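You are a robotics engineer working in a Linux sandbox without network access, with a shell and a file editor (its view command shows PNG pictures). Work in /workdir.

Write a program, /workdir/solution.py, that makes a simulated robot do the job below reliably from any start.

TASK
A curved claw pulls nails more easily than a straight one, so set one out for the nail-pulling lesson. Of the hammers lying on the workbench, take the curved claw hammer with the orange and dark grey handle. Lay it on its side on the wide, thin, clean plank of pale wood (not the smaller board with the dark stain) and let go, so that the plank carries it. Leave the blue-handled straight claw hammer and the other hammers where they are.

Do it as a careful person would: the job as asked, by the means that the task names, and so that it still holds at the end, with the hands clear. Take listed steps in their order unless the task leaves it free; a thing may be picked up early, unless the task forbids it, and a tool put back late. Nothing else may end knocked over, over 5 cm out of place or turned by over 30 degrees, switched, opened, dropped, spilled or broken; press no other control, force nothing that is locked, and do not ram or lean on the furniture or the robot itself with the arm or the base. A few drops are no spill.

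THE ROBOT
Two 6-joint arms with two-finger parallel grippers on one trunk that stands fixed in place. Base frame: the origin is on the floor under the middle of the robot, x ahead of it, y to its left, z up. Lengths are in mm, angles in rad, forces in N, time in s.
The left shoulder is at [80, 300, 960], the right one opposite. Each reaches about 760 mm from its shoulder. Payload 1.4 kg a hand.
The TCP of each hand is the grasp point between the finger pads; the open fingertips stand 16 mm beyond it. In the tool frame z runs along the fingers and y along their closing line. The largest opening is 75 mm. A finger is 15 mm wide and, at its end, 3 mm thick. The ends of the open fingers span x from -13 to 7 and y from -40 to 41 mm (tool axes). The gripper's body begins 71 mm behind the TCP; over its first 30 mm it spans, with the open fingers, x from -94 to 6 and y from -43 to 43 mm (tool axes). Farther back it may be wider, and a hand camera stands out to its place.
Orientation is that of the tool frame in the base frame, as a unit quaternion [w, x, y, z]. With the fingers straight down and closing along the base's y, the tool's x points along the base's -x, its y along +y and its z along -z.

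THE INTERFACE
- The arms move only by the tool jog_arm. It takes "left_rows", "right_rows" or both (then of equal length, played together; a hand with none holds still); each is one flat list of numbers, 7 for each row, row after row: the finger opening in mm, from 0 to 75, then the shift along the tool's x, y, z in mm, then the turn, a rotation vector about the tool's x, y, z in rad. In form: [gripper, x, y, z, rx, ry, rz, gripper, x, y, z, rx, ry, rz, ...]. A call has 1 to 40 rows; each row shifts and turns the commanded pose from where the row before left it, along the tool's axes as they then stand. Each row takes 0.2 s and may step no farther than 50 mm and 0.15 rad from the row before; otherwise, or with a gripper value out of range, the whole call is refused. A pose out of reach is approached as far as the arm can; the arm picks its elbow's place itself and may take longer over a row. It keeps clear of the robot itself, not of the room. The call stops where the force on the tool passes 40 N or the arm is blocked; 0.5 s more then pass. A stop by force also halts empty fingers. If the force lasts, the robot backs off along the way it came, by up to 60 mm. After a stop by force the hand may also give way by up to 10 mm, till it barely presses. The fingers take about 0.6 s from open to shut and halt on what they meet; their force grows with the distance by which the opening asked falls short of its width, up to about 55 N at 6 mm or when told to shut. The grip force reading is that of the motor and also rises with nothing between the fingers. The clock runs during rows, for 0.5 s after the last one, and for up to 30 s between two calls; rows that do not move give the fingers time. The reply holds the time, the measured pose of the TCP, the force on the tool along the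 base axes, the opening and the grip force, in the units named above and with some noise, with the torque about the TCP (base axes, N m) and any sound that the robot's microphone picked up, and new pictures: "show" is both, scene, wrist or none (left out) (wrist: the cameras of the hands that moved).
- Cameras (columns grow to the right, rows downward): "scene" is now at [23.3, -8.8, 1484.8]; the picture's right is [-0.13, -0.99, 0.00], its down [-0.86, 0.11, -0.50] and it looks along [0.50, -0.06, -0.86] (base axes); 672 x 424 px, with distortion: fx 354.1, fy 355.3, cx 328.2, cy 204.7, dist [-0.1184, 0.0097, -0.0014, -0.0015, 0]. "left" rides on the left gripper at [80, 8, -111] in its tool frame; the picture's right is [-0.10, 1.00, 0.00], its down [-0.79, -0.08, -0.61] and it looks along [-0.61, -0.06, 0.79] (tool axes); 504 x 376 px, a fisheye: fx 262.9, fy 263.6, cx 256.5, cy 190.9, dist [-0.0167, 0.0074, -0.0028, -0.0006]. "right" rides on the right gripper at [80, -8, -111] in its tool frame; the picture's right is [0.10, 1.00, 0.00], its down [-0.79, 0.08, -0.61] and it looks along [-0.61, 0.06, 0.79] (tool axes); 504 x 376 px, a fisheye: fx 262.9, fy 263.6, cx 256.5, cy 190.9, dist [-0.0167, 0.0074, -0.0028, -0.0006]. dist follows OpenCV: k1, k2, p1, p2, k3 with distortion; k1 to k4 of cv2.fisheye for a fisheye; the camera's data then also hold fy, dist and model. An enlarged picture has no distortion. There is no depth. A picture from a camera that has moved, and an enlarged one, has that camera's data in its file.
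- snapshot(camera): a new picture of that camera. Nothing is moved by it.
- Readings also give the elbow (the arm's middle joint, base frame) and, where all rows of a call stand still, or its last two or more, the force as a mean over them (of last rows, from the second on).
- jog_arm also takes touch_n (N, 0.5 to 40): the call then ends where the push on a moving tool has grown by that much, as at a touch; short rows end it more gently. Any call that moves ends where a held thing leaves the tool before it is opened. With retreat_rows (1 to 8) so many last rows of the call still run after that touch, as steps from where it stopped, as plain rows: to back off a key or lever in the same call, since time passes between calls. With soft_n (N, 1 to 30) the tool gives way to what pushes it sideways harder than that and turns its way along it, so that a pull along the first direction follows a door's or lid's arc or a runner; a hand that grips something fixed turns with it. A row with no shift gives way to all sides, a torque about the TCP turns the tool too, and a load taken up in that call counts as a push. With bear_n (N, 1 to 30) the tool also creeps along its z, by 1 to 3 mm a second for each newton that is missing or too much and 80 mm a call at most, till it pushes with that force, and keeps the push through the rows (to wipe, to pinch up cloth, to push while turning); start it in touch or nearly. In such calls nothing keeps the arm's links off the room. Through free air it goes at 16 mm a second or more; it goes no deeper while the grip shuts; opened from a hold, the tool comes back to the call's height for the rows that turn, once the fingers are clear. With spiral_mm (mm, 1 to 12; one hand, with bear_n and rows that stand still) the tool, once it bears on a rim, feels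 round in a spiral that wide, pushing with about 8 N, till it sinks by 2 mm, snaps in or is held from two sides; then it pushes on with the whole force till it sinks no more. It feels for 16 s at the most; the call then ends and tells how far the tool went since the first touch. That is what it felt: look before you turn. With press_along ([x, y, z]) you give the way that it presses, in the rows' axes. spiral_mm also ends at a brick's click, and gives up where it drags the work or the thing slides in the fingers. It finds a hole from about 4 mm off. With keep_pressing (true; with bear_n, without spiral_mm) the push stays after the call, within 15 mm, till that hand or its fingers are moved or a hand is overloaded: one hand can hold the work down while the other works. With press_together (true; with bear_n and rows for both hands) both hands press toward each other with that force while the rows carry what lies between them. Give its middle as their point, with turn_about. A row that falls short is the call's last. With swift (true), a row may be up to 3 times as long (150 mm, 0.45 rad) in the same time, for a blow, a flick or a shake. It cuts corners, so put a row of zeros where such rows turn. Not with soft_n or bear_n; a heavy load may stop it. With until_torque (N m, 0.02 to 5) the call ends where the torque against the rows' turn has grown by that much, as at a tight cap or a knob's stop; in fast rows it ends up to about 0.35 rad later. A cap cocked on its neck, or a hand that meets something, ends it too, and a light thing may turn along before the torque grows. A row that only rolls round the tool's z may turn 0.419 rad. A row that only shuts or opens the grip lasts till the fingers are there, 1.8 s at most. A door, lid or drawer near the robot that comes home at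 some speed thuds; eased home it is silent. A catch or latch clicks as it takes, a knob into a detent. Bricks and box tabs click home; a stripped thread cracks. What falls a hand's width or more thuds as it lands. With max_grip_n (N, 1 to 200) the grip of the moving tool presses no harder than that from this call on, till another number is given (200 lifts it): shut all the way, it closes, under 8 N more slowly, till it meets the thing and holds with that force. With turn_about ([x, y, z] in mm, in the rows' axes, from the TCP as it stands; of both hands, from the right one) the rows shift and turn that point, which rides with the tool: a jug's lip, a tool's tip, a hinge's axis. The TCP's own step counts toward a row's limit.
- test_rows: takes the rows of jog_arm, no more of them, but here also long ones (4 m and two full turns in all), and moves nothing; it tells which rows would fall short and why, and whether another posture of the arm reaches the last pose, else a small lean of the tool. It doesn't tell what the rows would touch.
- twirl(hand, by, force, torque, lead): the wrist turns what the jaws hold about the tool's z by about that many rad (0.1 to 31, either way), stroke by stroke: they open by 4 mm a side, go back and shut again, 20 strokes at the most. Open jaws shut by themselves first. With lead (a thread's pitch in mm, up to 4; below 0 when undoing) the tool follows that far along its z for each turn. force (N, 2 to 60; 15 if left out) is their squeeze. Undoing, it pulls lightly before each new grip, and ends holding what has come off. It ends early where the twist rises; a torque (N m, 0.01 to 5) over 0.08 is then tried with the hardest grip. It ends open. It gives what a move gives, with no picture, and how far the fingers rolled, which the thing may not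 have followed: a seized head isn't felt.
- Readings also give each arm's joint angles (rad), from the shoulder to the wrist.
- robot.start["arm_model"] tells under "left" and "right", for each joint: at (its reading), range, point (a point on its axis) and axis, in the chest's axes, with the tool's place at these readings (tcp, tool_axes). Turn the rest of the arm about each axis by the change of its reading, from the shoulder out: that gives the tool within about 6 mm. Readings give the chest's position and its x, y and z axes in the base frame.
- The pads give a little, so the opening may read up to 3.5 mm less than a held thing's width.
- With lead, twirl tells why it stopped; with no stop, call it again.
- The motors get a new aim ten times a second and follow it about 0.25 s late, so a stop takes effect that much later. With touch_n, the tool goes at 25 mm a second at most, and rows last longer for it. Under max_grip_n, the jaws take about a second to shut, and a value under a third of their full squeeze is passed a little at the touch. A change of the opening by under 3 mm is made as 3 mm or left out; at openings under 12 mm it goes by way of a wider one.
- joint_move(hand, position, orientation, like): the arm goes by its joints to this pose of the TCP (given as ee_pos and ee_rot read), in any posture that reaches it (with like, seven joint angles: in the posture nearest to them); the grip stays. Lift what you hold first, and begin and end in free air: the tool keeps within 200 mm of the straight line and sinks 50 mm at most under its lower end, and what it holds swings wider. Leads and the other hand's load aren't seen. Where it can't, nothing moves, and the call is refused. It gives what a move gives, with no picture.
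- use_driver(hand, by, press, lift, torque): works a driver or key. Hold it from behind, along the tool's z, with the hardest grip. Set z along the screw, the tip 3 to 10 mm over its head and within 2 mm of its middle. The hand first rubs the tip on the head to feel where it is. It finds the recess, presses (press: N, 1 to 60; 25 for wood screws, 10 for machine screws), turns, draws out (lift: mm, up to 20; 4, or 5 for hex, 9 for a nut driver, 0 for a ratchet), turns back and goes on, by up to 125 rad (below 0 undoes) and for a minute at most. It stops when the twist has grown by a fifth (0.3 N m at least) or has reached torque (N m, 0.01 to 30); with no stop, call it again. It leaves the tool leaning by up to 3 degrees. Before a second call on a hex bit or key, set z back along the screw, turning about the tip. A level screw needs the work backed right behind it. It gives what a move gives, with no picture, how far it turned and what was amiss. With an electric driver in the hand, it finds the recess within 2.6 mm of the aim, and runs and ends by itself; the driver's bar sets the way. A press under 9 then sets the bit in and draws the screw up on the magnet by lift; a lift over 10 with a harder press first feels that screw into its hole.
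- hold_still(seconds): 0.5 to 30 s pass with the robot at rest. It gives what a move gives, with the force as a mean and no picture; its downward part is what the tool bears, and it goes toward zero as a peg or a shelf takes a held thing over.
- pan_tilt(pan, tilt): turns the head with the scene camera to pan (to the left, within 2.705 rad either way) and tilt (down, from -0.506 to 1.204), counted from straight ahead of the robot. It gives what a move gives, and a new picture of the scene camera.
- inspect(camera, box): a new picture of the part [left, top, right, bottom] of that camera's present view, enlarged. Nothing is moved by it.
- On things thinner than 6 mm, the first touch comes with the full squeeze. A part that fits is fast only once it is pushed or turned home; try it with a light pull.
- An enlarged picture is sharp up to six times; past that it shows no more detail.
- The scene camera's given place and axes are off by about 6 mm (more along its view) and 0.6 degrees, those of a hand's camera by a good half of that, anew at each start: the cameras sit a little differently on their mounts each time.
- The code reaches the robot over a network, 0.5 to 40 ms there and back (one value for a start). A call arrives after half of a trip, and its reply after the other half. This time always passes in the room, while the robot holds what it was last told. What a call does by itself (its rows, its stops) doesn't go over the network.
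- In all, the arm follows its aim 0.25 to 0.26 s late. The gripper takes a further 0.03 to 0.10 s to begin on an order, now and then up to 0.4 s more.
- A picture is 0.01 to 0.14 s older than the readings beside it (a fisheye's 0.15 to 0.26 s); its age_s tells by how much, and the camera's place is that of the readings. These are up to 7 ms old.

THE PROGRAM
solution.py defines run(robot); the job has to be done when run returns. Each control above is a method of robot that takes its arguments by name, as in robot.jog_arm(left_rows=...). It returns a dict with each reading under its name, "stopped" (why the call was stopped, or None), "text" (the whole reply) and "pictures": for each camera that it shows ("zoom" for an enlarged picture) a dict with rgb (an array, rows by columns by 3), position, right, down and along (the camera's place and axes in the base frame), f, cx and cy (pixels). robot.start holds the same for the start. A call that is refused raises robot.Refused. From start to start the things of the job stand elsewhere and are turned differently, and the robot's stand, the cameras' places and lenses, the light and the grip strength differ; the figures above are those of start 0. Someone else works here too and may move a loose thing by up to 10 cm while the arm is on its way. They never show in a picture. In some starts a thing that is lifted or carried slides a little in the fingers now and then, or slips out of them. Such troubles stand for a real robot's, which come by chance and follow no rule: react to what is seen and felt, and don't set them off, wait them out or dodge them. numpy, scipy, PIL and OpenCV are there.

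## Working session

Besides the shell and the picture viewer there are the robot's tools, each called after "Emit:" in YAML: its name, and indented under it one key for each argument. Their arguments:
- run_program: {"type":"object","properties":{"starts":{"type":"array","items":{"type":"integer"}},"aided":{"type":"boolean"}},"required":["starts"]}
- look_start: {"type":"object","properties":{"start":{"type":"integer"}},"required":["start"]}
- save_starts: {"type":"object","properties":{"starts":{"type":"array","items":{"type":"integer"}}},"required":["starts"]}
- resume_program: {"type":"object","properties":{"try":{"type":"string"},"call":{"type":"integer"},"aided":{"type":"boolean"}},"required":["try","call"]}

Start 0 reads:
clock: 0.0
left_ee_pos: [303.5, 302.1, 885.5]
left_ee_rot: [-0.004, 0.0, 1.0, 0.003]
left_force: [0.0, 1.2, -0.4]
left_moment: [0.03, 0.01, 0.02]
left_grip_width: 75.0
left_gripper_force: 0.0
left_joint angles: [-0.005, 0.138, 0.0, 2.063, 0.949, 1.576, -0.005]
left_elbow: [116.0, 300.0, 1221.0]
right_ee_pos: [306.6, -297.5, 884.6]
right_ee_rot: [0.002, -0.005, 1.0, 0.004]
right_force: [-0.9, -0.3, 0.2]
right_moment: [0.01, 0.0, 0.04]
right_grip_width: 75.0
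right_gripper_force: 0.1
right_joint angles: [0.005, 0.14, 0.0, 2.065, 0.934, 1.562, -0.005]
right_elbow: [117.0, -300.1, 1221.1]
chest position: [-0.0, -0.0, 959.9]
chest axes: [[1.0, 0.0, 0.0], [0.0, 1.0, 0.0], [0.0, 0.0, 1.0]]
head pan, tilt: [-0.126, 1.042]
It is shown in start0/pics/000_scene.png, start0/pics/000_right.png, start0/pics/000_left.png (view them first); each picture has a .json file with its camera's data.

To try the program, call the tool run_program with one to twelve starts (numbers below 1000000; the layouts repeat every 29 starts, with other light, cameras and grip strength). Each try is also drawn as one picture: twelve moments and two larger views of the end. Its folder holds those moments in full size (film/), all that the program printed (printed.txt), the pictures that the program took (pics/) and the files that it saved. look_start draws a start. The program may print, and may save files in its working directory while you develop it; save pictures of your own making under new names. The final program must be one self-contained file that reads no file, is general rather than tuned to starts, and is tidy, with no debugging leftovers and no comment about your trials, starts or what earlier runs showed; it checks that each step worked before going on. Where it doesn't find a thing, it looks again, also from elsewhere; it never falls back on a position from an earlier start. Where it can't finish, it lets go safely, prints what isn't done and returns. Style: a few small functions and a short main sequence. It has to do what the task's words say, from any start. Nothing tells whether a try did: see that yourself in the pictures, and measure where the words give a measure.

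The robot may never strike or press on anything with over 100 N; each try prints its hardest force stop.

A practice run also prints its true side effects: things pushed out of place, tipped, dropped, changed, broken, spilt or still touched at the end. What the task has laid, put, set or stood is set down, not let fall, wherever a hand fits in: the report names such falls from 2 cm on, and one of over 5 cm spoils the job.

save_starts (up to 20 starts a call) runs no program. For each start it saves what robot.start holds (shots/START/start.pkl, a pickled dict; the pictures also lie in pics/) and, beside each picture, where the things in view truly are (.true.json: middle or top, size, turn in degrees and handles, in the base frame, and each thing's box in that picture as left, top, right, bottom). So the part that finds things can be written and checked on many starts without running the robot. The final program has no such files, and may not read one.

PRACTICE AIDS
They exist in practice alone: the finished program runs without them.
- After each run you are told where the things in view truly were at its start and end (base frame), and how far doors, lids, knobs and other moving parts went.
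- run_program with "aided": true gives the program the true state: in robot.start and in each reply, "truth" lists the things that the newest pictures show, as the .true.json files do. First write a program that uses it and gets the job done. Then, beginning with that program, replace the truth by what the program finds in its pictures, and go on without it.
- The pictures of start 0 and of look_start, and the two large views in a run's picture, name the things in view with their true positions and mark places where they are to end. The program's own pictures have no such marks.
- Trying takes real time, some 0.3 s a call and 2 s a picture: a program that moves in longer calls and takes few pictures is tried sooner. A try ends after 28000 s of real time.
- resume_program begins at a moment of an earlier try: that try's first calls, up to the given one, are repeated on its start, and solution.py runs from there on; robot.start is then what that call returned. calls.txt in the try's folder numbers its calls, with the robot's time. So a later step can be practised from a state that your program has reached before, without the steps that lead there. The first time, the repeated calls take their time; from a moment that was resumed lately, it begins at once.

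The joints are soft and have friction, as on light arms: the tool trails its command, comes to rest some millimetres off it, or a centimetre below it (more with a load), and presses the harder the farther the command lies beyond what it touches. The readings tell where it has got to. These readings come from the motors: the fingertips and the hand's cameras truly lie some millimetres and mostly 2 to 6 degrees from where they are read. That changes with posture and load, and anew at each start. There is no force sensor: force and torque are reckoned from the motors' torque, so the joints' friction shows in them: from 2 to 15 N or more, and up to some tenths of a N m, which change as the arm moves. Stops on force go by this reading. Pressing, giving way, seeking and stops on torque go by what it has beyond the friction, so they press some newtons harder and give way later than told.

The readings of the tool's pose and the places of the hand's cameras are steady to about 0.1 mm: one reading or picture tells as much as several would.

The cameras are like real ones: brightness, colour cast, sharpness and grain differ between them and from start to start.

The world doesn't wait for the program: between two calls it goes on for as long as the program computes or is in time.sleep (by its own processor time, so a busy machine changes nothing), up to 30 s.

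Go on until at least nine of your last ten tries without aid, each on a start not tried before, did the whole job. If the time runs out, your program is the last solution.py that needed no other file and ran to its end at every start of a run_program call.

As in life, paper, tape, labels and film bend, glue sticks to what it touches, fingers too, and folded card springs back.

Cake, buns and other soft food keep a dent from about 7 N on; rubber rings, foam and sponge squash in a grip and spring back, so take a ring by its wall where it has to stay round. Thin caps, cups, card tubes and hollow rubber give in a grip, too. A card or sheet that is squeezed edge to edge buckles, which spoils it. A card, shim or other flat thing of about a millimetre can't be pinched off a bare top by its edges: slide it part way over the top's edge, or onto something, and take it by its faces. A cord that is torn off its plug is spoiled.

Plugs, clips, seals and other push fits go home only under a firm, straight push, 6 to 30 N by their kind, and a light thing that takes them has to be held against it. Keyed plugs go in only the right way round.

```bash
cd /workdir; ls -laR . | head -50; cat start0/pics/*.json; nproc; free -g; python3 -V; pip list 2>/dev/null
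```

```text
.:
total 16
drwxr-xr-x  4 agent agent 4096 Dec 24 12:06 .
drwxr-xr-x 22 root  root  4096 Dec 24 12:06 ..
drwxr-xr-x  2 agent agent 4096 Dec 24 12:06 pics
drwxr-xr-x  3 agent agent 4096 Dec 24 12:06 start0

./pics:
total 8
drwxr-xr-x 2 agent agent 4096 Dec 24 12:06 .
drwxr-xr-x 4 agent agent 4096 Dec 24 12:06 ..

./start0:
total 12
drwxr-xr-x 3 agent agent 4096 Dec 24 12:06 .
drwxr-xr-x 4 agent agent 4096 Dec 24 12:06 ..
drwxr-xr-x 2 agent agent 4096 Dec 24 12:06 pics

./start0/pics:
total 892
drwxr-xr-x 2 agent agent   4096 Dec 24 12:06 .
drwxr-xr-x 3 agent agent   4096 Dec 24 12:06 ..
-rw-r--r-- 1 agent agent    272 Jan  1  1970 000_left.json
-rw-r--r-- 1 agent agent 257787 Jan  1  1970 000_left.png
-rw-r--r-- 1 agent agent    274 Jan  1  1970 000_right.json
-rw-r--r-- 1 agent agent 239718 Jan  1  1970 000_right.png
-rw-r--r-- 1 agent agent    273 Jan  1  1970 000_scene.json
-rw-r--r-- 1 agent agent 389205 Jan  1  1970 000_scene.png
{"position": [224.2, 309.7, 997.9], "right": [0.0976, 0.9953, 0.0039], "down": [0.7928, -0.0801, 0.6042], "along": [0.6017, -0.0559, -0.7968], "f": 262.9, "cx": 256.5, "cy": 190.9, "fy": 263.6, "dist": [-0.0167, 0.0074, -0.0028, -0.0006], "model": "fisheye", "age_s": 0.2}{"position": [225.6, -307.1, 995.4], "right": [-0.1081, 0.9941, 0.0077], "down": [0.7837, 0.0804, 0.6159], "along": [0.6116, 0.0726, -0.7879], "f": 262.9, "cx": 256.5, "cy": 190.9, "fy": 263.6, "dist": [-0.0167, 0.0074, -0.0028, -0.0006], "model": "fisheye", "age_s": 0.163}{"position": [23.3, -8.8, 1484.8], "right": [-0.126, -0.992, 0.0], "down": [-0.8568, 0.1088, -0.5041], "along": [0.5001, -0.0635, -0.8637], "f": 354.1, "cx": 328.2, "cy": 204.7, "fy": 355.3, "dist": [-0.1184, 0.0097, -0.0014, -0.0015, 0], "model": "radial", "age_s": 0.033}2
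               total        used        free      shared  buff/cache   available
Mem:               3           0           3           0           0           3
Swap:              0           0           0
Python 3.13.15
```

View /workdir/start0/pics/000_scene.png

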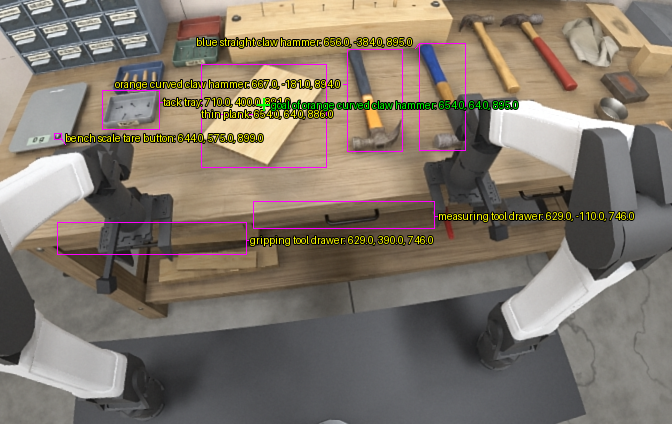

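View /workdir/start0/pics/000_right.png

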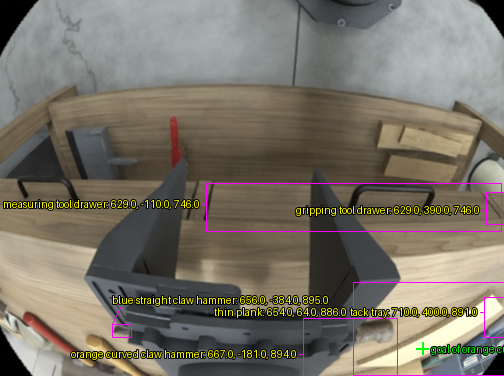

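View /workdir/start0/pics/000_left.png

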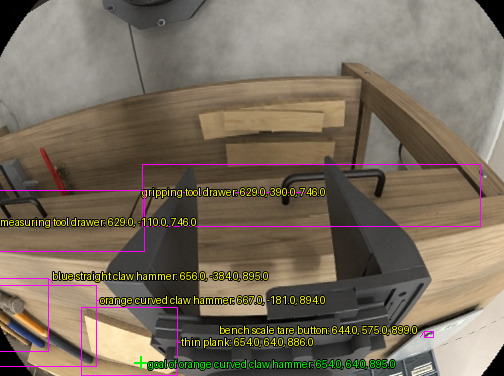

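Emit:
save_starts:
  starts: [0,1,2,3,4,5,6,7,8,9,10,11,12,13,14,15,16,17,18,19]

```text
shots/0: start.pkl, pics/000_scene.true.json, pics/000_right.true.json, pics/000_left.true.json
shots/1: start.pkl, pics/000_scene.true.json, pics/000_right.true.json, pics/000_left.true.json
shots/2: start.pkl, pics/000_scene.true.json, pics/000_right.true.json, pics/000_left.true.json
shots/3: start.pkl, pics/000_scene.true.json, pics/000_right.true.json, pics/000_left.true.json
shots/4: start.pkl, pics/000_scene.true.json, pics/000_right.true.json, pics/000_left.true.json
shots/5: start.pkl, pics/000_scene.true.json, pics/000_right.true.json, pics/000_left.true.json
shots/6: start.pkl, pics/000_scene.true.json, pics/000_right.true.json, pics/000_left.true.json
shots/7: start.pkl, pics/000_scene.true.json, pics/000_right.true.json, pics/000_left.true.json
shots/8: start.pkl, pics/000_scene.true.json, pics/000_right.true.json, pics/000_left.true.json
shots/9: start.pkl, pics/000_scene.true.json, pics/000_right.true.json, pics/000_left.true.json
shots/10: start.pkl, pics/000_scene.true.json, pics/000_right.true.json, pics/000_left.true.json
shots/11: start.pkl, pics/000_scene.true.json, pics/000_right.true.json, pics/000_left.true.json
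shots/12: start.pkl, pics/000_scene.true.json, pics/000_right.true.json, pics/000_left.true.json
shots/13: start.pkl, pics/000_scene.true.json, pics/000_right.true.json, pics/000_left.true.json
shots/14: start.pkl, pics/000_scene.true.json, pics/000_right.true.json, pics/000_left.true.json
shots/15: start.pkl, pics/000_scene.true.json, pics/000_right.true.json, pics/000_left.true.json
shots/16: start.pkl, pics/000_scene.true.json, pics/000_right.true.json, pics/000_left.true.json
shots/17: start.pkl, pics/000_scene.true.json, pics/000_right.true.json, pics/000_left.true.json
shots/18: start.pkl, pics/000_scene.true.json, pics/000_right.true.json, pics/000_left.true.json
shots/19: start.pkl, pics/000_scene.true.json, pics/000_right.true.json, pics/000_left.true.json
```

Emit:
save_starts:
  starts: [20,21,22,23,24,25,26,27,28,29,30,31,32,33,34,35,36,37,38,39]

```text
shots/20: start.pkl, pics/000_scene.true.json, pics/000_right.true.json, pics/000_left.true.json
shots/21: start.pkl, pics/000_scene.true.json, pics/000_right.true.json, pics/000_left.true.json
shots/22: start.pkl, pics/000_scene.true.json, pics/000_right.true.json, pics/000_left.true.json
shots/23: start.pkl, pics/000_scene.true.json, pics/000_right.true.json, pics/000_left.true.json
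shots/24: start.pkl, pics/000_scene.true.json, pics/000_right.true.json, pics/000_left.true.json
shots/25: start.pkl, pics/000_scene.true.json, pics/000_right.true.json, pics/000_left.true.json
shots/26: start.pkl, pics/000_scene.true.json, pics/000_right.true.json, pics/000_left.true.json
shots/27: start.pkl, pics/000_scene.true.json, pics/000_right.true.json, pics/000_left.true.json
shots/28: start.pkl, pics/000_scene.true.json, pics/000_right.true.json, pics/000_left.true.json
shots/29: start.pkl, pics/000_scene.true.json, pics/000_right.true.json, pics/000_left.true.json
shots/30: start.pkl, pics/000_scene.true.json, pics/000_right.true.json, pics/000_left.true.json
shots/31: start.pkl, pics/000_scene.true.json, pics/000_right.true.json, pics/000_left.true.json
shots/32: start.pkl, pics/000_scene.true.json, pics/000_right.true.json, pics/000_left.true.json
shots/33: start.pkl, pics/000_scene.true.json, pics/000_right.true.json, pics/000_left.true.json
shots/34: start.pkl, pics/000_scene.true.json, pics/000_right.true.json, pics/000_left.true.json
shots/35: start.pkl, pics/000_scene.true.json, pics/000_right.true.json, pics/000_left.true.json
shots/36: start.pkl, pics/000_scene.true.json, pics/000_right.true.json, pics/000_left.true.json
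shots/37: start.pkl, pics/000_scene.true.json, pics/000_right.true.json, pics/000_left.true.json
shots/38: start.pkl, pics/000_scene.true.json, pics/000_right.true.json, pics/000_left.true.json
shots/39: start.pkl, pics/000_scene.true.json, pics/000_right.true.json, pics/000_left.true.json
```

```bash
cd /workdir; ls shots/0 shots/0/pics; cat shots/0/pics/000_scene.true.json; echo; python3 -c "
import pickle,numpy as np
s=pickle.load(open('shots/0/start.pkl','rb'))
for k,v in s.items():
    if k=='pictures':
        for c,p in v.items(): print(c,{a:(b.shape if a=='rgb' else b) for a,b in p.items()})
    else: print(k,repr(v))
import scipy,cv2,PIL;print(np.__version__,scipy.__version__,cv2.__version__,PIL.__version__)
"
```

```text
shots/0:
pics
start.pkl

shots/0/pics:
000_left.json
000_left.png
000_left.true.json
000_right.json
000_right.png
000_right.true.json
000_scene.json
000_scene.png
000_scene.true.json
{"time_s": 0.0, "things": [{"name": "orange curved claw hammer", "centre": [667.0, -181.0, 894.0], "size": [120.0, 29.0, 333.0], "yaw": -90.0, "tilt": 90, "foot_top_z": [878.0, 910.0], "box": [347, 49, 402, 151]}, {"name": "thin plank", "centre": [654.0, 64.0, 886.0], "size": [280.0, 180.0, 12.0], "yaw": 146.0, "tilt": 0, "foot_top_z": [880.0, 892.0], "box": [201, 64, 326, 167]}, {"name": "blue straight claw hammer", "centre": [656.0, -384.0, 895.0], "size": [151.0, 31.0, 352.0], "yaw": -90.0, "tilt": 90, "foot_top_z": [877.0, 912.0], "box": [419, 43, 465, 150]}, {"name": "gripping tool drawer", "centre": [629.0, 390.0, 746.0], "handles": [[396.0, 390.0, 760.0]], "moves": "slides", "axis": [-1.0, 0.0, 0.0], "now": 0.0, "shut_open": [0.0, 360.0], "box": [57, 222, 246, 254]}, {"name": "measuring tool drawer", "centre": [629.0, -110.0, 746.0], "handles": [[396.0, -110.0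, 760.0]], "moves": "slides", "axis": [-1.0, 0.0, 0.0], "now": 0.0, "shut_open": [0.0, 360.0], "box": [253, 201, 434, 228]}, {"name": "tack tray", "centre": [710.0, 400.0, 891.0], "size": [125.0, 95.0, 22.0], "yaw": -90.0, "tilt": 0, "foot_top_z": [880.0, 902.0], "box": [102, 90, 159, 129]}, {"name": "bench scale tare button", "centre": [644.0, 575.0, 899.0], "handles": [[644.0, 575.0, 901.0]], "moves": "slides", "axis": [0.0, 0.0, -1.0], "now": -0.0, "shut_open": [0.0, 2.0], "box": [54, 133, 61, 139]}]}
stopped None
text 'clock: 0.0\nleft_ee_pos: [303.5, 302.1, 885.5]\nleft_ee_rot: [-0.004, 0.0, 1.0, 0.003]\nleft_force: [0.0, 1.2, -0.4]\nleft_moment: [0.03, 0.01, 0.02]\nleft_grip_width: 75.0\nleft_gripper_force: 0.0\nleft_joint angles: [-0.005, 0.138, 0.0, 2.063, 0.949, 1.576, -0.005]\nleft_elbow: [116.0, 300.0, 1221.0]\nright_ee_pos: [306.6, -297.5, 884.6]\nright_ee_rot: [0.002, -0.005, 1.0, 0.004]\nright_force: [-0.9, -0.3, 0.2]\nright_moment: [0.01, 0.0, 0.04]\nright_grip_width: 75.0\nright_gripper_force: 0.1\nright_joint angles: [0.005, 0.14, 0.0, 2.065, 0.934, 1.562, -0.005]\nright_elbow: [117.0, -300.1, 1221.1]\nchest position: [-0.0, -0.0, 959.9]\nchest axes: [[1.0, 0.0, 0.0], [0.0, 1.0, 0.0], [0.0, 0.0, 1.0]]\nhead pan, tilt: [-0.126, 1.042]'
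clock 0.0
left_ee_pos [303.5, 302.1, 885.5]
left_ee_rot [-0.004, 0.0, 1.0, 0.003]
left_force [0.0, 1.2, -0.4]
left_moment [0.03, 0.01, 0.02]
left_grip_width 75.0
left_gripper_force 0.0
left_joint angles [-0.005, 0.138, 0.0, 2.063, 0.949, 1.576, -0.005]
left_elbow [116.0, 300.0, 1221.0]
right_ee_pos [306.6, -297.5, 884.6]
right_ee_rot [0.002, -0.005, 1.0, 0.004]
right_force [-0.9, -0.3, 0.2]
right_moment [0.01, 0.0, 0.04]
right_grip_width 75.0
right_gripper_force 0.1
right_joint angles [0.005, 0.14, 0.0, 2.065, 0.934, 1.562, -0.005]
right_elbow [117.0, -300.1, 1221.1]
chest position [-0.0, -0.0, 959.9]
chest axes [[1.0, 0.0, 0.0], [0.0, 1.0, 0.0], [0.0, 0.0, 1.0]]
head pan, tilt [-0.126, 1.042]
scene {'position': array([  23.3,   -8.8, 1484.8]), 'right': array([-0.126, -0.992,  0.   ]), 'down': array([-0.8568,  0.1088, -0.5041]), 'along': array([ 0.5001, -0.0635, -0.8637]), 'f': 354.1, 'cx': 328.2, 'cy': 204.7, 'fy': 355.3, 'dist': array([-0.1184,  0.0097, -0.0014, -0.0015,  0.    ]), 'model': 'radial', 'age_s': 0.033, 'rgb': (424, 672, 3)}
right {'position': array([ 225.6, -307.1,  995.4]), 'right': array([-0.1081,  0.9941,  0.0077]), 'down': array([0.7837, 0.0804, 0.6159]), 'along': array([ 0.6116,  0.0726, -0.7879]), 'f': 262.9, 'cx': 256.5, 'cy': 190.9, 'fy': 263.6, 'dist': array([-0.0167,  0.0074, -0.0028, -0.0006]), 'model': 'fisheye', 'age_s': 0.163, 'rgb': (376, 504, 3)}
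left {'position': array([224.2, 309.7, 997.9]), 'right': array([0.0976, 0.9953, 0.0039]), 'down': array([ 0.7928, -0.0801,  0.6042]), 'along': array([ 0.6017, -0.0559, -0.7968]), 'f': 262.9, 'cx': 256.5, 'cy': 190.9, 'fy': 263.6, 'dist': array([-0.0167,  0.0074, -0.0028, -0.0006]), 'model': 'fisheye', 'age_s': 0.2, 'rgb': (376, 504, 3)}
arm_model {'left': {'at': [-0.00506, 0.13858, 0.0, 2.06263, 0.94963, 1.57516, -0.00576], 'range': [[-2.58309, 3.01942], [-1.53589, 2.05949], [0.0, 0.0], [0.03491, 3.05433], [-1.53589, 1.53589], [0.03491, 3.10669], [-2.05949, 2.05949]], 'point': [[60.0, 300.0, -40.9], [80.0, 300.1, 0.0], [80.0, 300.1, 0.0], [116.5, 300.3, 261.5], [349.7, 301.5, 165.5], [388.5, 301.7, 91.1], [348.7, 301.6, 56.2]], 'axis': [[0.0, 0.0, -1.0], [-0.0051, 1.0, 0.0], [0.0, 0.0, 0.0], [-0.0051, 1.0, 0.0], [-0.0051, 1.0, 0.0], [0.9999, 0.0051, -0.0094], [0.0094, -0.0044, 0.9999]], 'slides': [False, False, False, False, False, False, False], 'tcp': [303.5, 302.2, -74.4], 'tool_axes': [[-1.0, 0.0007, 0.0094], [0.0007, 1.0, 0.0044], [-0.0094, 0.0044, -0.9999]]}, 'right': {'at': [0.00541, 0.1391, 0.0, 2.0642, 0.93462, 1.56277, -0.00454], 'range': [[-2.58309, 3.01942], [-1.53589, 2.05949], [0.0, 0.0], [0.03491, 3.05433], [-1.53589, 1.53589], [0.03491, 3.10669], [-2.05949, 2.05949]], 'point': [[60.0, -300.0, -40.9], [80.0, -299.9, 0.0], [80.0, -299.9, 0.0], [116.6, -299.7, 261.4], [349.7, -298.4, 165.0], [389.5, -298.2, 91.1], [350.1, -298.1, 55.7]], 'axis': [[0.0, 0.0, 1.0], [-0.0055, 1.0, 0.0], [0.0, 0.0, 0.0], [-0.0055, 1.0, 0.0], [-0.0055, 1.0, 0.0], [-1.0, -0.0055, -0.0037], [0.0037, 0.0081, -1.0]], 'slides': [False, False, False, False, False, False, False], 'tcp': [306.6, -297.5, -75.5], 'tool_axes': [[-0.9999, -0.01, -0.0037], [-0.0101, 0.9999, 0.0081], [0.0037,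 0.0081, -1.0]]}}
2.3.5 1.16.1 4.12.0 12.3.0
```

```bash
cd /workdir; mkdir -p dev; cat > dev/sheet.py <<'E'
import pickle,numpy as np,cv2
for k in range(5):
    ims=[]
    for i in range(k*6,k*6+6):
        s=pickle.load(open(f'shots/{i}/start.pkl','rb'))
        im=np.ascontiguousarray(s['pictures']['scene']['rgb'][:,:,::-1])
        cv2.putText(im,str(i),(5,415),0,1,(0,255,255),2)
        ims.append(im)
    cv2.imwrite(f'dev/sheet{k}.jpg',np.vstack([np.hstack(ims[j:j+2]) for j in (0,2,4)]))
E
python3 dev/sheet.py
```

```text
(no output)
```

View /workdir/dev/sheet0.jpg

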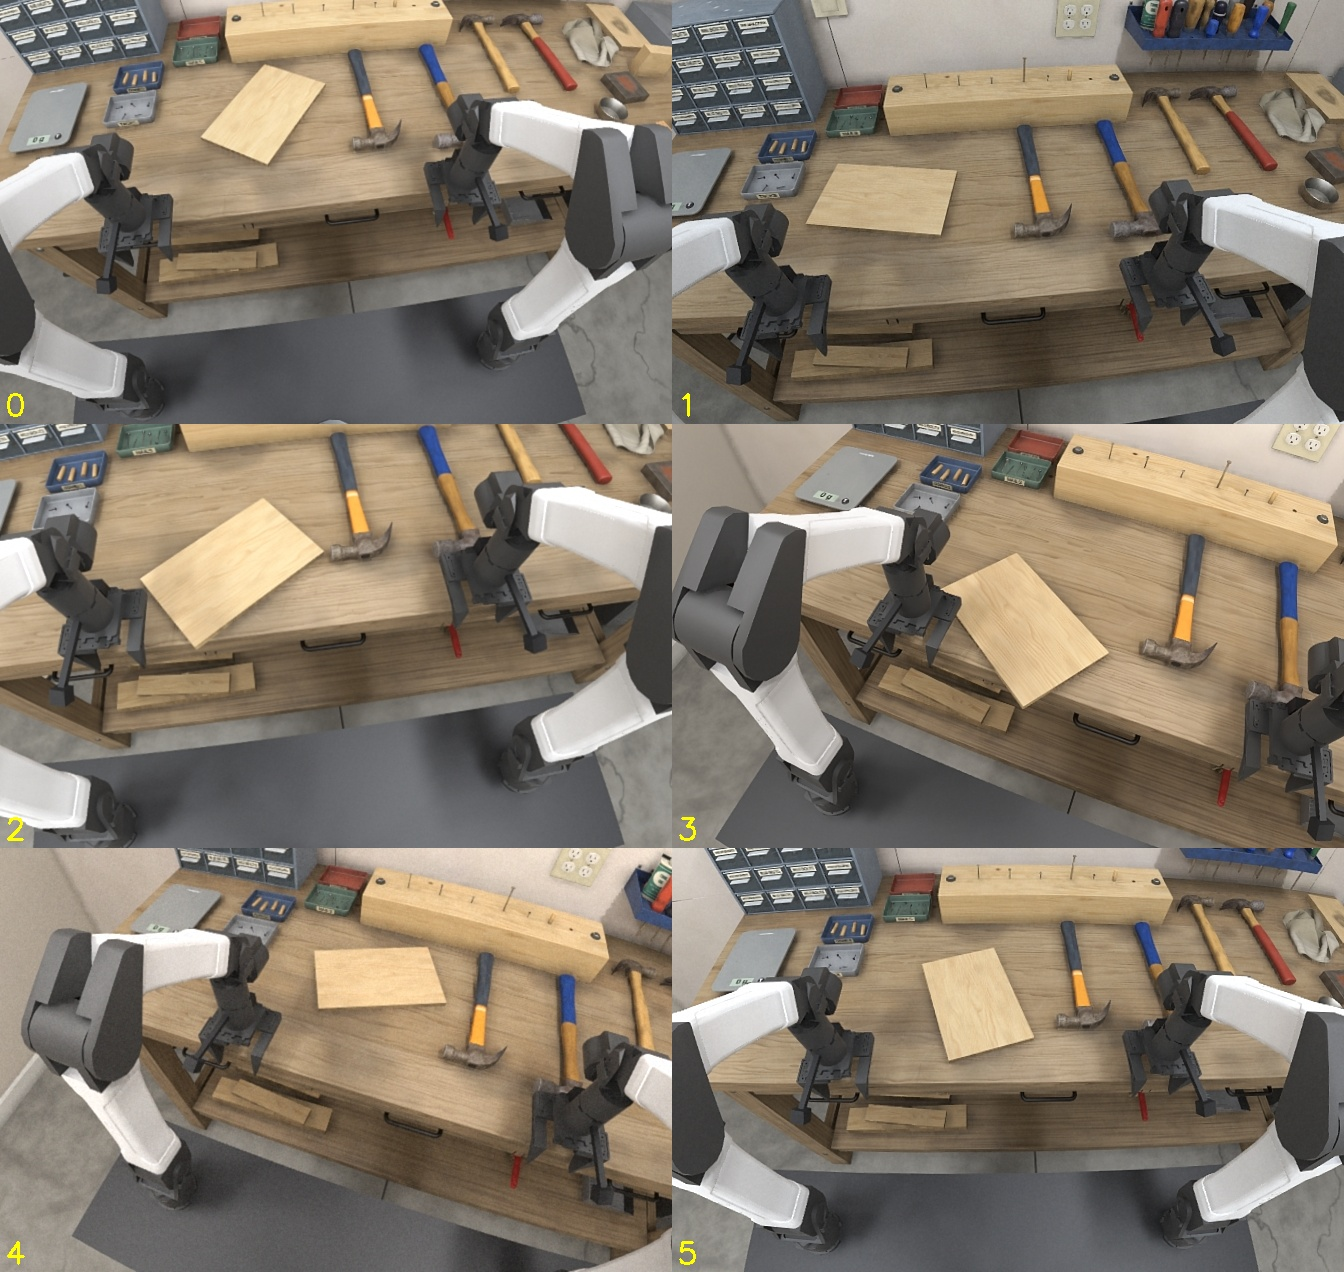

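View /workdir/dev/sheet1.jpg

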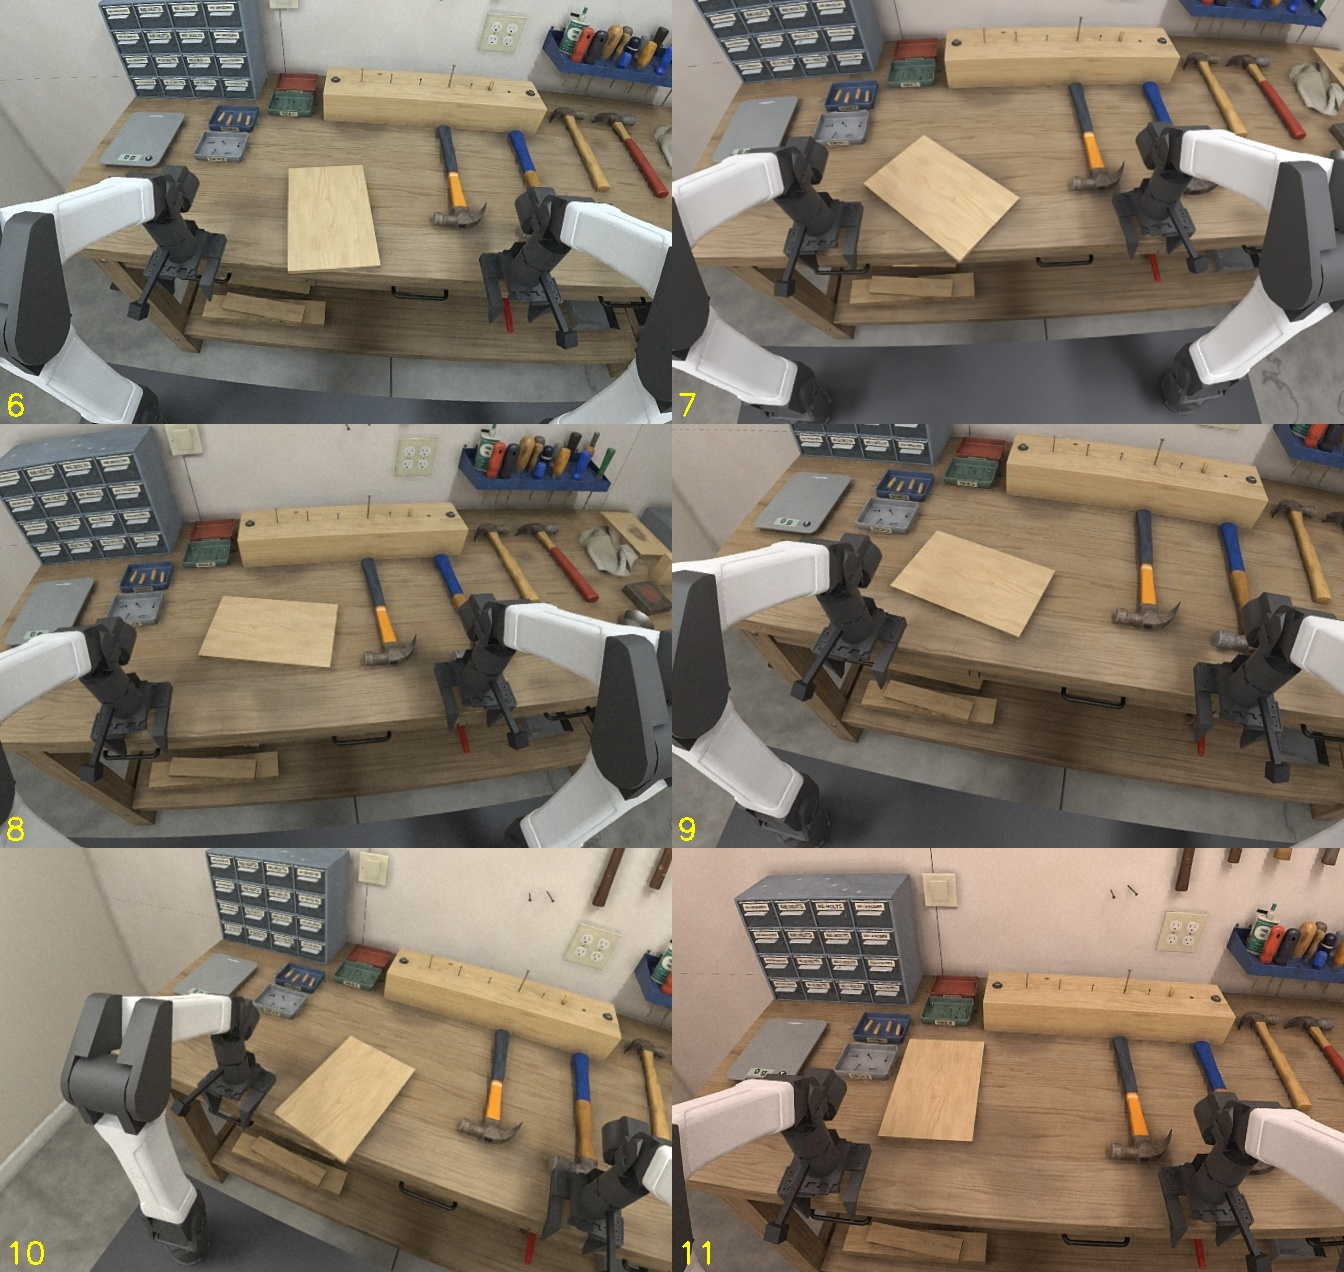

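```bash
cd /workdir; cat > dev/tab.py <<'E'
import pickle,json,numpy as np
for i in range(40):
    s=pickle.load(open(f'shots/{i}/start.pkl','rb'))
    t=json.load(open(f'shots/{i}/pics/000_scene.true.json'))['things']
    d={x['name']:x for x in t}
    def f(n):
        x=d.get(n)
        return '-' if x is None else f"{[int(a) for a in x['centre']]} {[int(a) for a in x['size']]} {x['yaw']:.0f} {[int(a) for a in x['foot_top_z']]}"
    print(i,'H',f('orange curved claw hammer'),'P',f('thin plank'),'B',f('blue straight claw hammer').split(']')[0],s['head pan, tilt'], int(s['left_ee_pos'][2]))
names=set()
for i in range(40):
    for x in json.load(open(f'shots/{i}/pics/000_scene.true.json'))['things']: names.add(x['name'])
print(names)
E
python3 dev/tab.py
```

```text
0 H [667, -181, 894] [120, 29, 333] -90 [878, 910] P [654, 64, 886] [280, 180, 12] 146 [880, 892] B [656, -384, 895 [-0.126, 1.042] 885
1 H [667, -131, 894] [120, 29, 333] -90 [878, 910] P [636, 190, 886] [280, 180, 12] -101 [880, 892] B [656, -334, 895 [-0.075, 0.84] 884
2 H [617, -131, 894] [120, 29, 333] -90 [878, 910] P [469, 107, 886] [280, 180, 12] 124 [880, 892] B [606, -334, 895 [-0.14, 1.108] 886
3 H [617, -131, 894] [120, 29, 333] -90 [878, 910] P [438, 149, 886] [280, 180, 12] -125 [880, 892] B [606, -334, 895 [0.379, 0.965] 884
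4 H [617, -131, 894] [120, 29, 333] -90 [878, 910] P [623, 107, 886] [280, 180, 12] 113 [880, 892] B [606, -334, 895 [0.328, 0.99] 885
5 H [617, -181, 894] [120, 29, 333] -90 [878, 910] P [533, 57, 886] [280, 180, 12] 17 [880, 892] B [606, -384, 895 [-0.023, 1.023] 884
6 H [667, -231, 894] [120, 29, 333] -90 [878, 910] P [518, 54, 886] [280, 180, 12] -171 [880, 892] B [656, -434, 895 [0.096, 0.864] 885
7 H [617, -231, 894] [120, 29, 333] -90 [878, 910] P [464, 104, 886] [280, 180, 12] 48 [880, 892] B [606, -434, 895 [-0.042, 0.991] 884
8 H [617, -181, 894] [120, 29, 333] -90 [878, 910] P [569, 70, 886] [280, 180, 12] -101 [880, 892] B [606, -384, 895 [-0.096, 0.85] 884
9 H [667, -181, 894] [120, 29, 333] -90 [878, 910] P [558, 162, 886] [280, 180, 12] 75 [880, 892] B [656, -384, 895 [0.194, 0.956] 885
10 H [617, -131, 894] [120, 29, 333] -90 [878, 910] P [456, 170, 886] [280, 180, 12] -13 [880, 892] B [606, -334, 895 [0.421, 0.836] 885
11 H [617, -231, 894] [120, 29, 333] -90 [878, 910] P [606, 178, 886] [280, 180, 12] 2 [880, 892] B [606, -434, 895 [0.082, 0.745] 885
12 H [617, -131, 894] [120, 29, 333] -90 [878, 910] P [490, 115, 886] [280, 180, 12] 6 [880, 892] B [606, -334, 895 [0.33, 1.073] 885
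13 H [567, -181, 894] [120, 29, 333] -90 [878, 910] P [467, 74, 886] [280, 180, 12] 2 [880, 892] B [556, -384, 895 [0.192, 0.901] 1033
14 H [617, -181, 894] [120, 29, 333] -90 [878, 910] P [487, 97, 886] [280, 180, 12] -166 [880, 892] B [606, -384, 895 [-0.171, 1.124] 884
15 H [617, -181, 894] [120, 29, 333] -90 [878, 910] P [532, 59, 886] [280, 180, 12] 154 [880, 892] B [606, -384, 895 [0.077, 1.117] 884
16 H [567, -131, 894] [120, 29, 333] -90 [878, 910] P [541, 121, 886] [280, 180, 12] 65 [880, 892] B [556, -334, 895 [0.232, 0.738] 1032
17 H [667, -181, 894] [120, 29, 333] -90 [878, 910] P [537, 52, 886] [280, 180, 12] 92 [880, 892] B [656, -384, 895 [-0.257, 0.862] 886
18 H [617, -181, 894] [120, 29, 333] -90 [878, 910] P [498, 128, 886] [280, 180, 12] 55 [880, 892] B [606, -384, 895 [-0.159, 0.986] 884
19 H [617, -181, 894] [120, 29, 333] -90 [878, 910] P [478, 70, 886] [280, 180, 12] 80 [880, 892] B [606, -384, 895 [-0.328, 1.103] 888
20 H [667, -181, 894] [120, 29, 333] -90 [878, 910] P [503, 79, 886] [280, 180, 12] -22 [880, 892] B [656, -384, 895 [-0.337, 1.065] 885
21 H [617, -131, 894] [120, 29, 333] -90 [878, 910] P [498, 129, 886] [280, 180, 12] -166 [880, 892] B [606, -334, 895 [0.325, 0.963] 884
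22 H [617, -181, 894] [120, 29, 333] -90 [878, 910] P [539, 133, 886] [280, 180, 12] -71 [880, 892] B [606, -384, 895 [-0.192, 0.913] 884
23 H [567, -231, 894] [120, 29, 333] -90 [878, 910] P [460, 62, 886] [280, 180, 12] -85 [880, 892] B [556, -434, 895 [-0.117, 0.99] 1032
24 H [667, -231, 894] [120, 29, 333] -90 [878, 910] P [526, 82, 886] [280, 180, 12] -105 [880, 892] B [656, -434, 895 [0.12, 0.787] 885
25 H [617, -181, 894] [120, 29, 333] -90 [878, 910] P [565, 61, 886] [280, 180, 12] -38 [880, 892] B [606, -384, 895 [0.0, 1.131] 885
26 H [617, -181, 894] [120, 29, 333] -90 [878, 910] P [614, 123, 886] [280, 180, 12] -16 [880, 892] B [606, -384, 895 [0.241, 0.986] 884
27 H [667, -231, 894] [120, 29, 333] -90 [878, 910] P [516, 30, 886] [280, 180, 12] 38 [880, 892] B [656, -434, 895 [-0.267, 1.098] 885
28 H [617, -131, 894] [120, 29, 333] -90 [878, 910] P [525, 149, 886] [280, 180, 12] -154 [880, 892] B [606, -334, 895 [0.229, 0.826] 884
29 H [667, -181, 894] [120, 29, 333] -90 [878, 910] P [654, 64, 886] [280, 180, 12] 146 [880, 892] B [656, -384, 895 [0.185, 0.906] 885
30 H [667, -131, 894] [120, 29, 333] -90 [878, 910] P [636, 190, 886] [280, 180, 12] -101 [880, 892] B [656, -334, 895 [0.279, 0.944] 884
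31 H [617, -131, 894] [120, 29, 333] -90 [878, 910] P [469, 107, 886] [280, 180, 12] 124 [880, 892] B [606, -334, 895 [0.4, 1.04] 885
32 H [617, -131, 894] [120, 29, 333] -90 [878, 910] P [438, 149, 886] [280, 180, 12] -125 [880, 892] B [606, -334, 895 [0.298, 1.08] 885
33 H [617, -131, 894] [120, 29, 333] -90 [878, 910] P [623, 107, 886] [280, 180, 12] 113 [880, 892] B [606, -334, 895 [-0.012, 0.833] 885
34 H [617, -181, 894] [120, 29, 333] -90 [878, 910] P [533, 57, 886] [280, 180, 12] 17 [880, 892] B [606, -384, 895 [0.103, 1.0] 884
35 H [667, -231, 894] [120, 29, 333] -90 [878, 910] P [518, 54, 886] [280, 180, 12] -171 [880, 892] B [656, -434, 895 [-0.297, 1.012] 885
36 H [617, -231, 894] [120, 29, 333] -90 [878, 910] P [464, 104, 886] [280, 180, 12] 48 [880, 892] B [606, -434, 895 [0.244, 0.972] 884
37 H [617, -181, 894] [120, 29, 333] -90 [878, 910] P [569, 70, 886] [280, 180, 12] -101 [880, 892] B [606, -384, 895 [0.112, 0.74] 884
38 H [667, -181, 894] [120, 29, 333] -90 [878, 910] P [558, 162, 886] [280, 180, 12] 75 [880, 892] B [656, -384, 895 [-0.065, 0.899] 885
39 H [617, -131, 894] [120, 29, 333] -90 [878, 910] P [456, 170, 886] [280, 180, 12] -13 [880, 892] B [606, -334, 895 [0.002, 1.126] 885
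{'orange curved claw hammer', 'dowel tray', 'tack tray', 'bench scale tare button', 'sanding block', 'measuring tool drawer', 'oil dish', 'finishing tool drawer', 'blue straight claw hammer', 'dowel', 'thin plank', 'gripping tool drawer', 'bench scale'}
```

View /workdir/dev/sheet2.jpg

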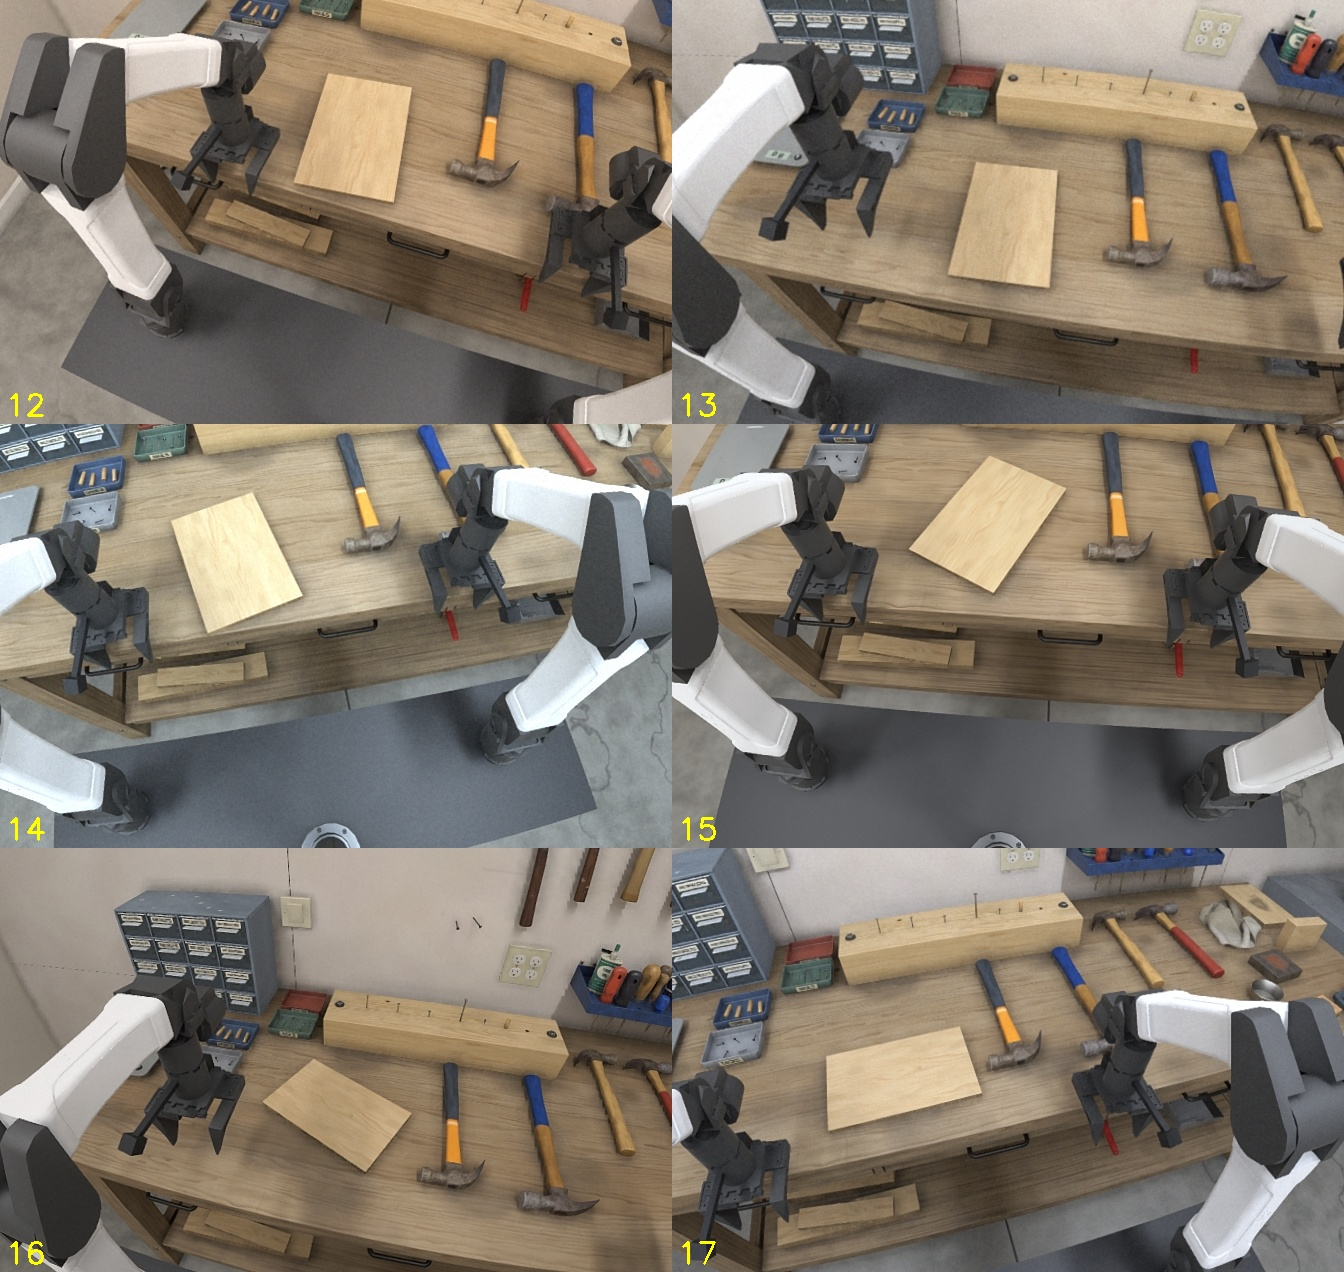

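```bash
cd /workdir; python3 - <<'E'
import pickle,json,numpy as np
for i in (0,13):
    s=pickle.load(open(f'shots/{i}/start.pkl','rb'))
    print(s['text'])
    print(s['arm_model']['right'])
seen={}
for i in range(40):
    t=json.load(open(f'shots/{i}/pics/000_scene.true.json'))['things']
    h=[x for x in t if x['name'].startswith('orange')][0]['centre']
    for x in t:
        if x['name'] not in seen:
            seen[x['name']]=1
            print(i,x['name'],np.array(x['centre'])-[h[0],h[1],0],x.get('size'),x.get('foot_top_z'),x.get('handles'))
for i in range(0,40,3):
    p=pickle.load(open(f'shots/{i}/start.pkl','rb'))['pictures']
    print(i,p['scene']['position'],p['scene']['f'],p['scene']['dist'],p['right']['f'],p['right']['rgb'].shape,p['scene']['rgb'].shape)
E
```

```text
clock: 0.0
left_ee_pos: [303.5, 302.1, 885.5]
left_ee_rot: [-0.004, 0.0, 1.0, 0.003]
left_force: [0.0, 1.2, -0.4]
left_moment: [0.03, 0.01, 0.02]
left_grip_width: 75.0
left_gripper_force: 0.0
left_joint angles: [-0.005, 0.138, 0.0, 2.063, 0.949, 1.576, -0.005]
left_elbow: [116.0, 300.0, 1221.0]
right_ee_pos: [306.6, -297.5, 884.6]
right_ee_rot: [0.002, -0.005, 1.0, 0.004]
right_force: [-0.9, -0.3, 0.2]
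right_moment: [0.01, 0.0, 0.04]
right_grip_width: 75.0
right_gripper_force: 0.1
right_joint angles: [0.005, 0.14, 0.0, 2.065, 0.934, 1.562, -0.005]
right_elbow: [117.0, -300.1, 1221.1]
chest position: [-0.0, -0.0, 959.9]
chest axes: [[1.0, 0.0, 0.0], [0.0, 1.0, 0.0], [0.0, 0.0, 1.0]]
head pan, tilt: [-0.126, 1.042]
{'at': [0.00541, 0.1391, 0.0, 2.0642, 0.93462, 1.56277, -0.00454], 'range': [[-2.58309, 3.01942], [-1.53589, 2.05949], [0.0, 0.0], [0.03491, 3.05433], [-1.53589, 1.53589], [0.03491, 3.10669], [-2.05949, 2.05949]], 'point': [[60.0, -300.0, -40.9], [80.0, -299.9, 0.0], [80.0, -299.9, 0.0], [116.6, -299.7, 261.4], [349.7, -298.4, 165.0], [389.5, -298.2, 91.1], [350.1, -298.1, 55.7]], 'axis': [[0.0, 0.0, 1.0], [-0.0055, 1.0, 0.0], [0.0, 0.0, 0.0], [-0.0055, 1.0, 0.0], [-0.0055, 1.0, 0.0], [-1.0, -0.0055, -0.0037], [0.0037, 0.0081, -1.0]], 'slides': [False, False, False, False, False, False, False], 'tcp': [306.6, -297.5, -75.5], 'tool_axes': [[-0.9999, -0.01, -0.0037], [-0.0101, 0.9999, 0.0081], [0.0037, 0.0081, -1.0]]}
clock: 0.0
left_ee_pos: [304.8, 299.6, 1033.2]
left_ee_rot: [-0.001, 0.002, 1.0, -0.004]
left_force: [0.0, -0.1, 0.3]
left_moment: [0.02, 0.02, -0.01]
left_grip_width: 75.0
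left_gripper_force: 0.0
left_joint angles: [-0.002, 0.084, 0.0, 1.527, 1.532, 1.564, -0.005]
left_elbow: [102.2, 300.1, 1223.1]
right_ee_pos: [236.5, -462.7, 1034.5]
right_ee_rot: [-0.001, 0.003, 1.0, -0.003]
right_force: [-0.3, -0.7, 0.2]
right_moment: [-0.01, 0.03, -0.01]
right_grip_width: 75.0
right_gripper_force: 0.0
right_joint angles: [-0.632, 0.024, 0.0, 1.585, 1.531, 1.578, -0.627]
right_elbow: [80.9, -316.0, 1224.2]
chest position: [-0.1, 0.1, 960.1]
chest axes: [[1.0, 0.0, 0.0], [0.0, 1.0, 0.0], [0.0, 0.0, 1.0]]
head pan, tilt: [0.192, 0.901]
{'at': [-0.63251, 0.02374, 0.0, 1.58458, 1.52996, 1.57795, -0.62727], 'range': [[-2.58309, 3.01942], [-1.53589, 2.05949], [0.0, 0.0], [0.03491, 3.05433], [-1.53589, 1.53589], [0.03491, 3.10669], [-2.05949, 2.05949]], 'point': [[60.0, -300.0, -40.9], [76.1, -311.8, 0.0], [76.1, -311.8, 0.0], [81.2, -315.5, 263.9], [280.5, -461.6, 314.7], [312.5, -485.1, 240.8], [280.6, -462.0, 205.4]], 'axis': [[0.0, 0.0, 1.0], [0.5911, 0.8066, 0.0], [0.0, 0.0, 0.0], [0.5911, 0.8066, 0.0], [0.5911, 0.8066, 0.0], [-0.8066, 0.5911, -0.0034], [-0.0015, -0.0078, -1.0]], 'slides': [False, False, False, False, False, False, False], 'tcp': [236.4, -462.8, 74.5], 'tool_axes': [[-1.0, 0.0052, 0.0015], [0.0052, 1.0, -0.0078], [-0.0015, -0.0078, -1.0]]}
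0 orange curved claw hammer [  0.   0. 894.] [120.0, 29.0, 333.0] [878.0, 910.0] None
0 thin plank [-13. 245. 886.] [280.0, 180.0, 12.0] [880.0, 892.0] None
0 blue straight claw hammer [ -11. -203.  895.] [151.0, 31.0, 352.0] [877.0, 912.0] None
0 gripping tool drawer [-38. 571. 746.] None None [[396.0, 390.0, 760.0]]
0 measuring tool drawer [-38.  71. 746.] None None [[396.0, -110.0, 760.0]]
0 tack tray [ 43. 581. 891.] [125.0, 95.0, 22.0] [880.0, 902.0] None
0 bench scale tare button [-23. 756. 899.] None None [[644.0, 575.0, 901.0]]
1 finishing tool drawer [ -38. -429.  746.] None None [[396.0, -560.0, 760.0]]
13 oil dish [-122. -634.  894.] [80.0, 78.0, 29.0] [880.0, 909.0] None
13 dowel [157. 540. 889.] [10.0, 10.0, 40.0] [884.0, 894.0] None
16 sanding block [-212. -729.  895.] [110.0, 62.0, 30.0] [880.0, 910.0] None
23 bench scale [ 63. 811. 889.] [170.0, 220.0, 18.0] [880.0, 898.0] None
23 dowel tray [163. 581. 891.] [125.0, 95.0, 22.0] [880.0, 902.0] None
0 [  23.3   -8.8 1484.8] 354.1 [-0.1184  0.0097 -0.0014 -0.0015  0.    ] 262.9 (376, 504, 3) (424, 672, 3)
3 [  23.7   27.7 1490.4] 420.1 [-0.1184  0.0097 -0.0014 -0.0015  0.    ] 262.9 (376, 504, 3) (424, 672, 3)
6 [  34.9    7.8 1498.3] 356.7 [-0.1184  0.0097 -0.0014 -0.0015  0.    ] 262.9 (376, 504, 3) (424, 672, 3)
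9 [  28.3   14.5 1491.1] 401.4 [-0.1184  0.0097 -0.0014 -0.0015  0.    ] 262.9 (376, 504, 3) (424, 672, 3)
12 [  18.1   22.  1482.6] 386.0 [-0.1184  0.0097 -0.0014 -0.0015  0.    ] 262.9 (376, 504, 3) (424, 672, 3)
15 [  18.3    4.9 1479.8] 407.1 [-0.1184  0.0097 -0.0014 -0.0015  0.    ] 262.9 (376, 504, 3) (424, 672, 3)
18 [  26.8  -11.6 1488.8] 404.1 [-0.1184  0.0097 -0.0014 -0.0015  0.    ] 262.9 (376, 504, 3) (424, 672, 3)
21 [  25.4   24.  1490.6] 422.8 [-0.1184  0.0097 -0.0014 -0.0015  0.    ] 262.9 (376, 504, 3) (424, 672, 3)
24 [  38.8   10.2 1504.8] 383.5 [-0.1184  0.0097 -0.0014 -0.0015  0.    ] 262.9 (376, 504, 3) (424, 672, 3)
27 [  17.6  -17.4 1481.1] 365.1 [-0.1184  0.0097 -0.0014 -0.0015  0.    ] 262.9 (376, 504, 3) (424, 672, 3)
30 [  27.5   21.1 1491.9] 399.0 [-0.1184  0.0097 -0.0014 -0.0015  0.    ] 262.9 (376, 504, 3) (424, 672, 3)
33 [ 3.710e+01 -9.000e-01  1.501e+03] 379.8 [-0.1184  0.0097 -0.0014 -0.0015  0.    ] 262.9 (376, 504, 3) (424, 672, 3)
36 [  26.4   18.1 1489.8] 405.0 [-0.1184  0.0097 -0.0014 -0.0015  0.    ] 262.9 (376, 504, 3) (424, 672, 3)
39 [1.7800e+01 1.0000e-01 1.4792e+03] 365.1 [-0.1184  0.0097 -0.0014 -0.0015  0.    ] 262.9 (376, 504, 3) (424, 672, 3)
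```

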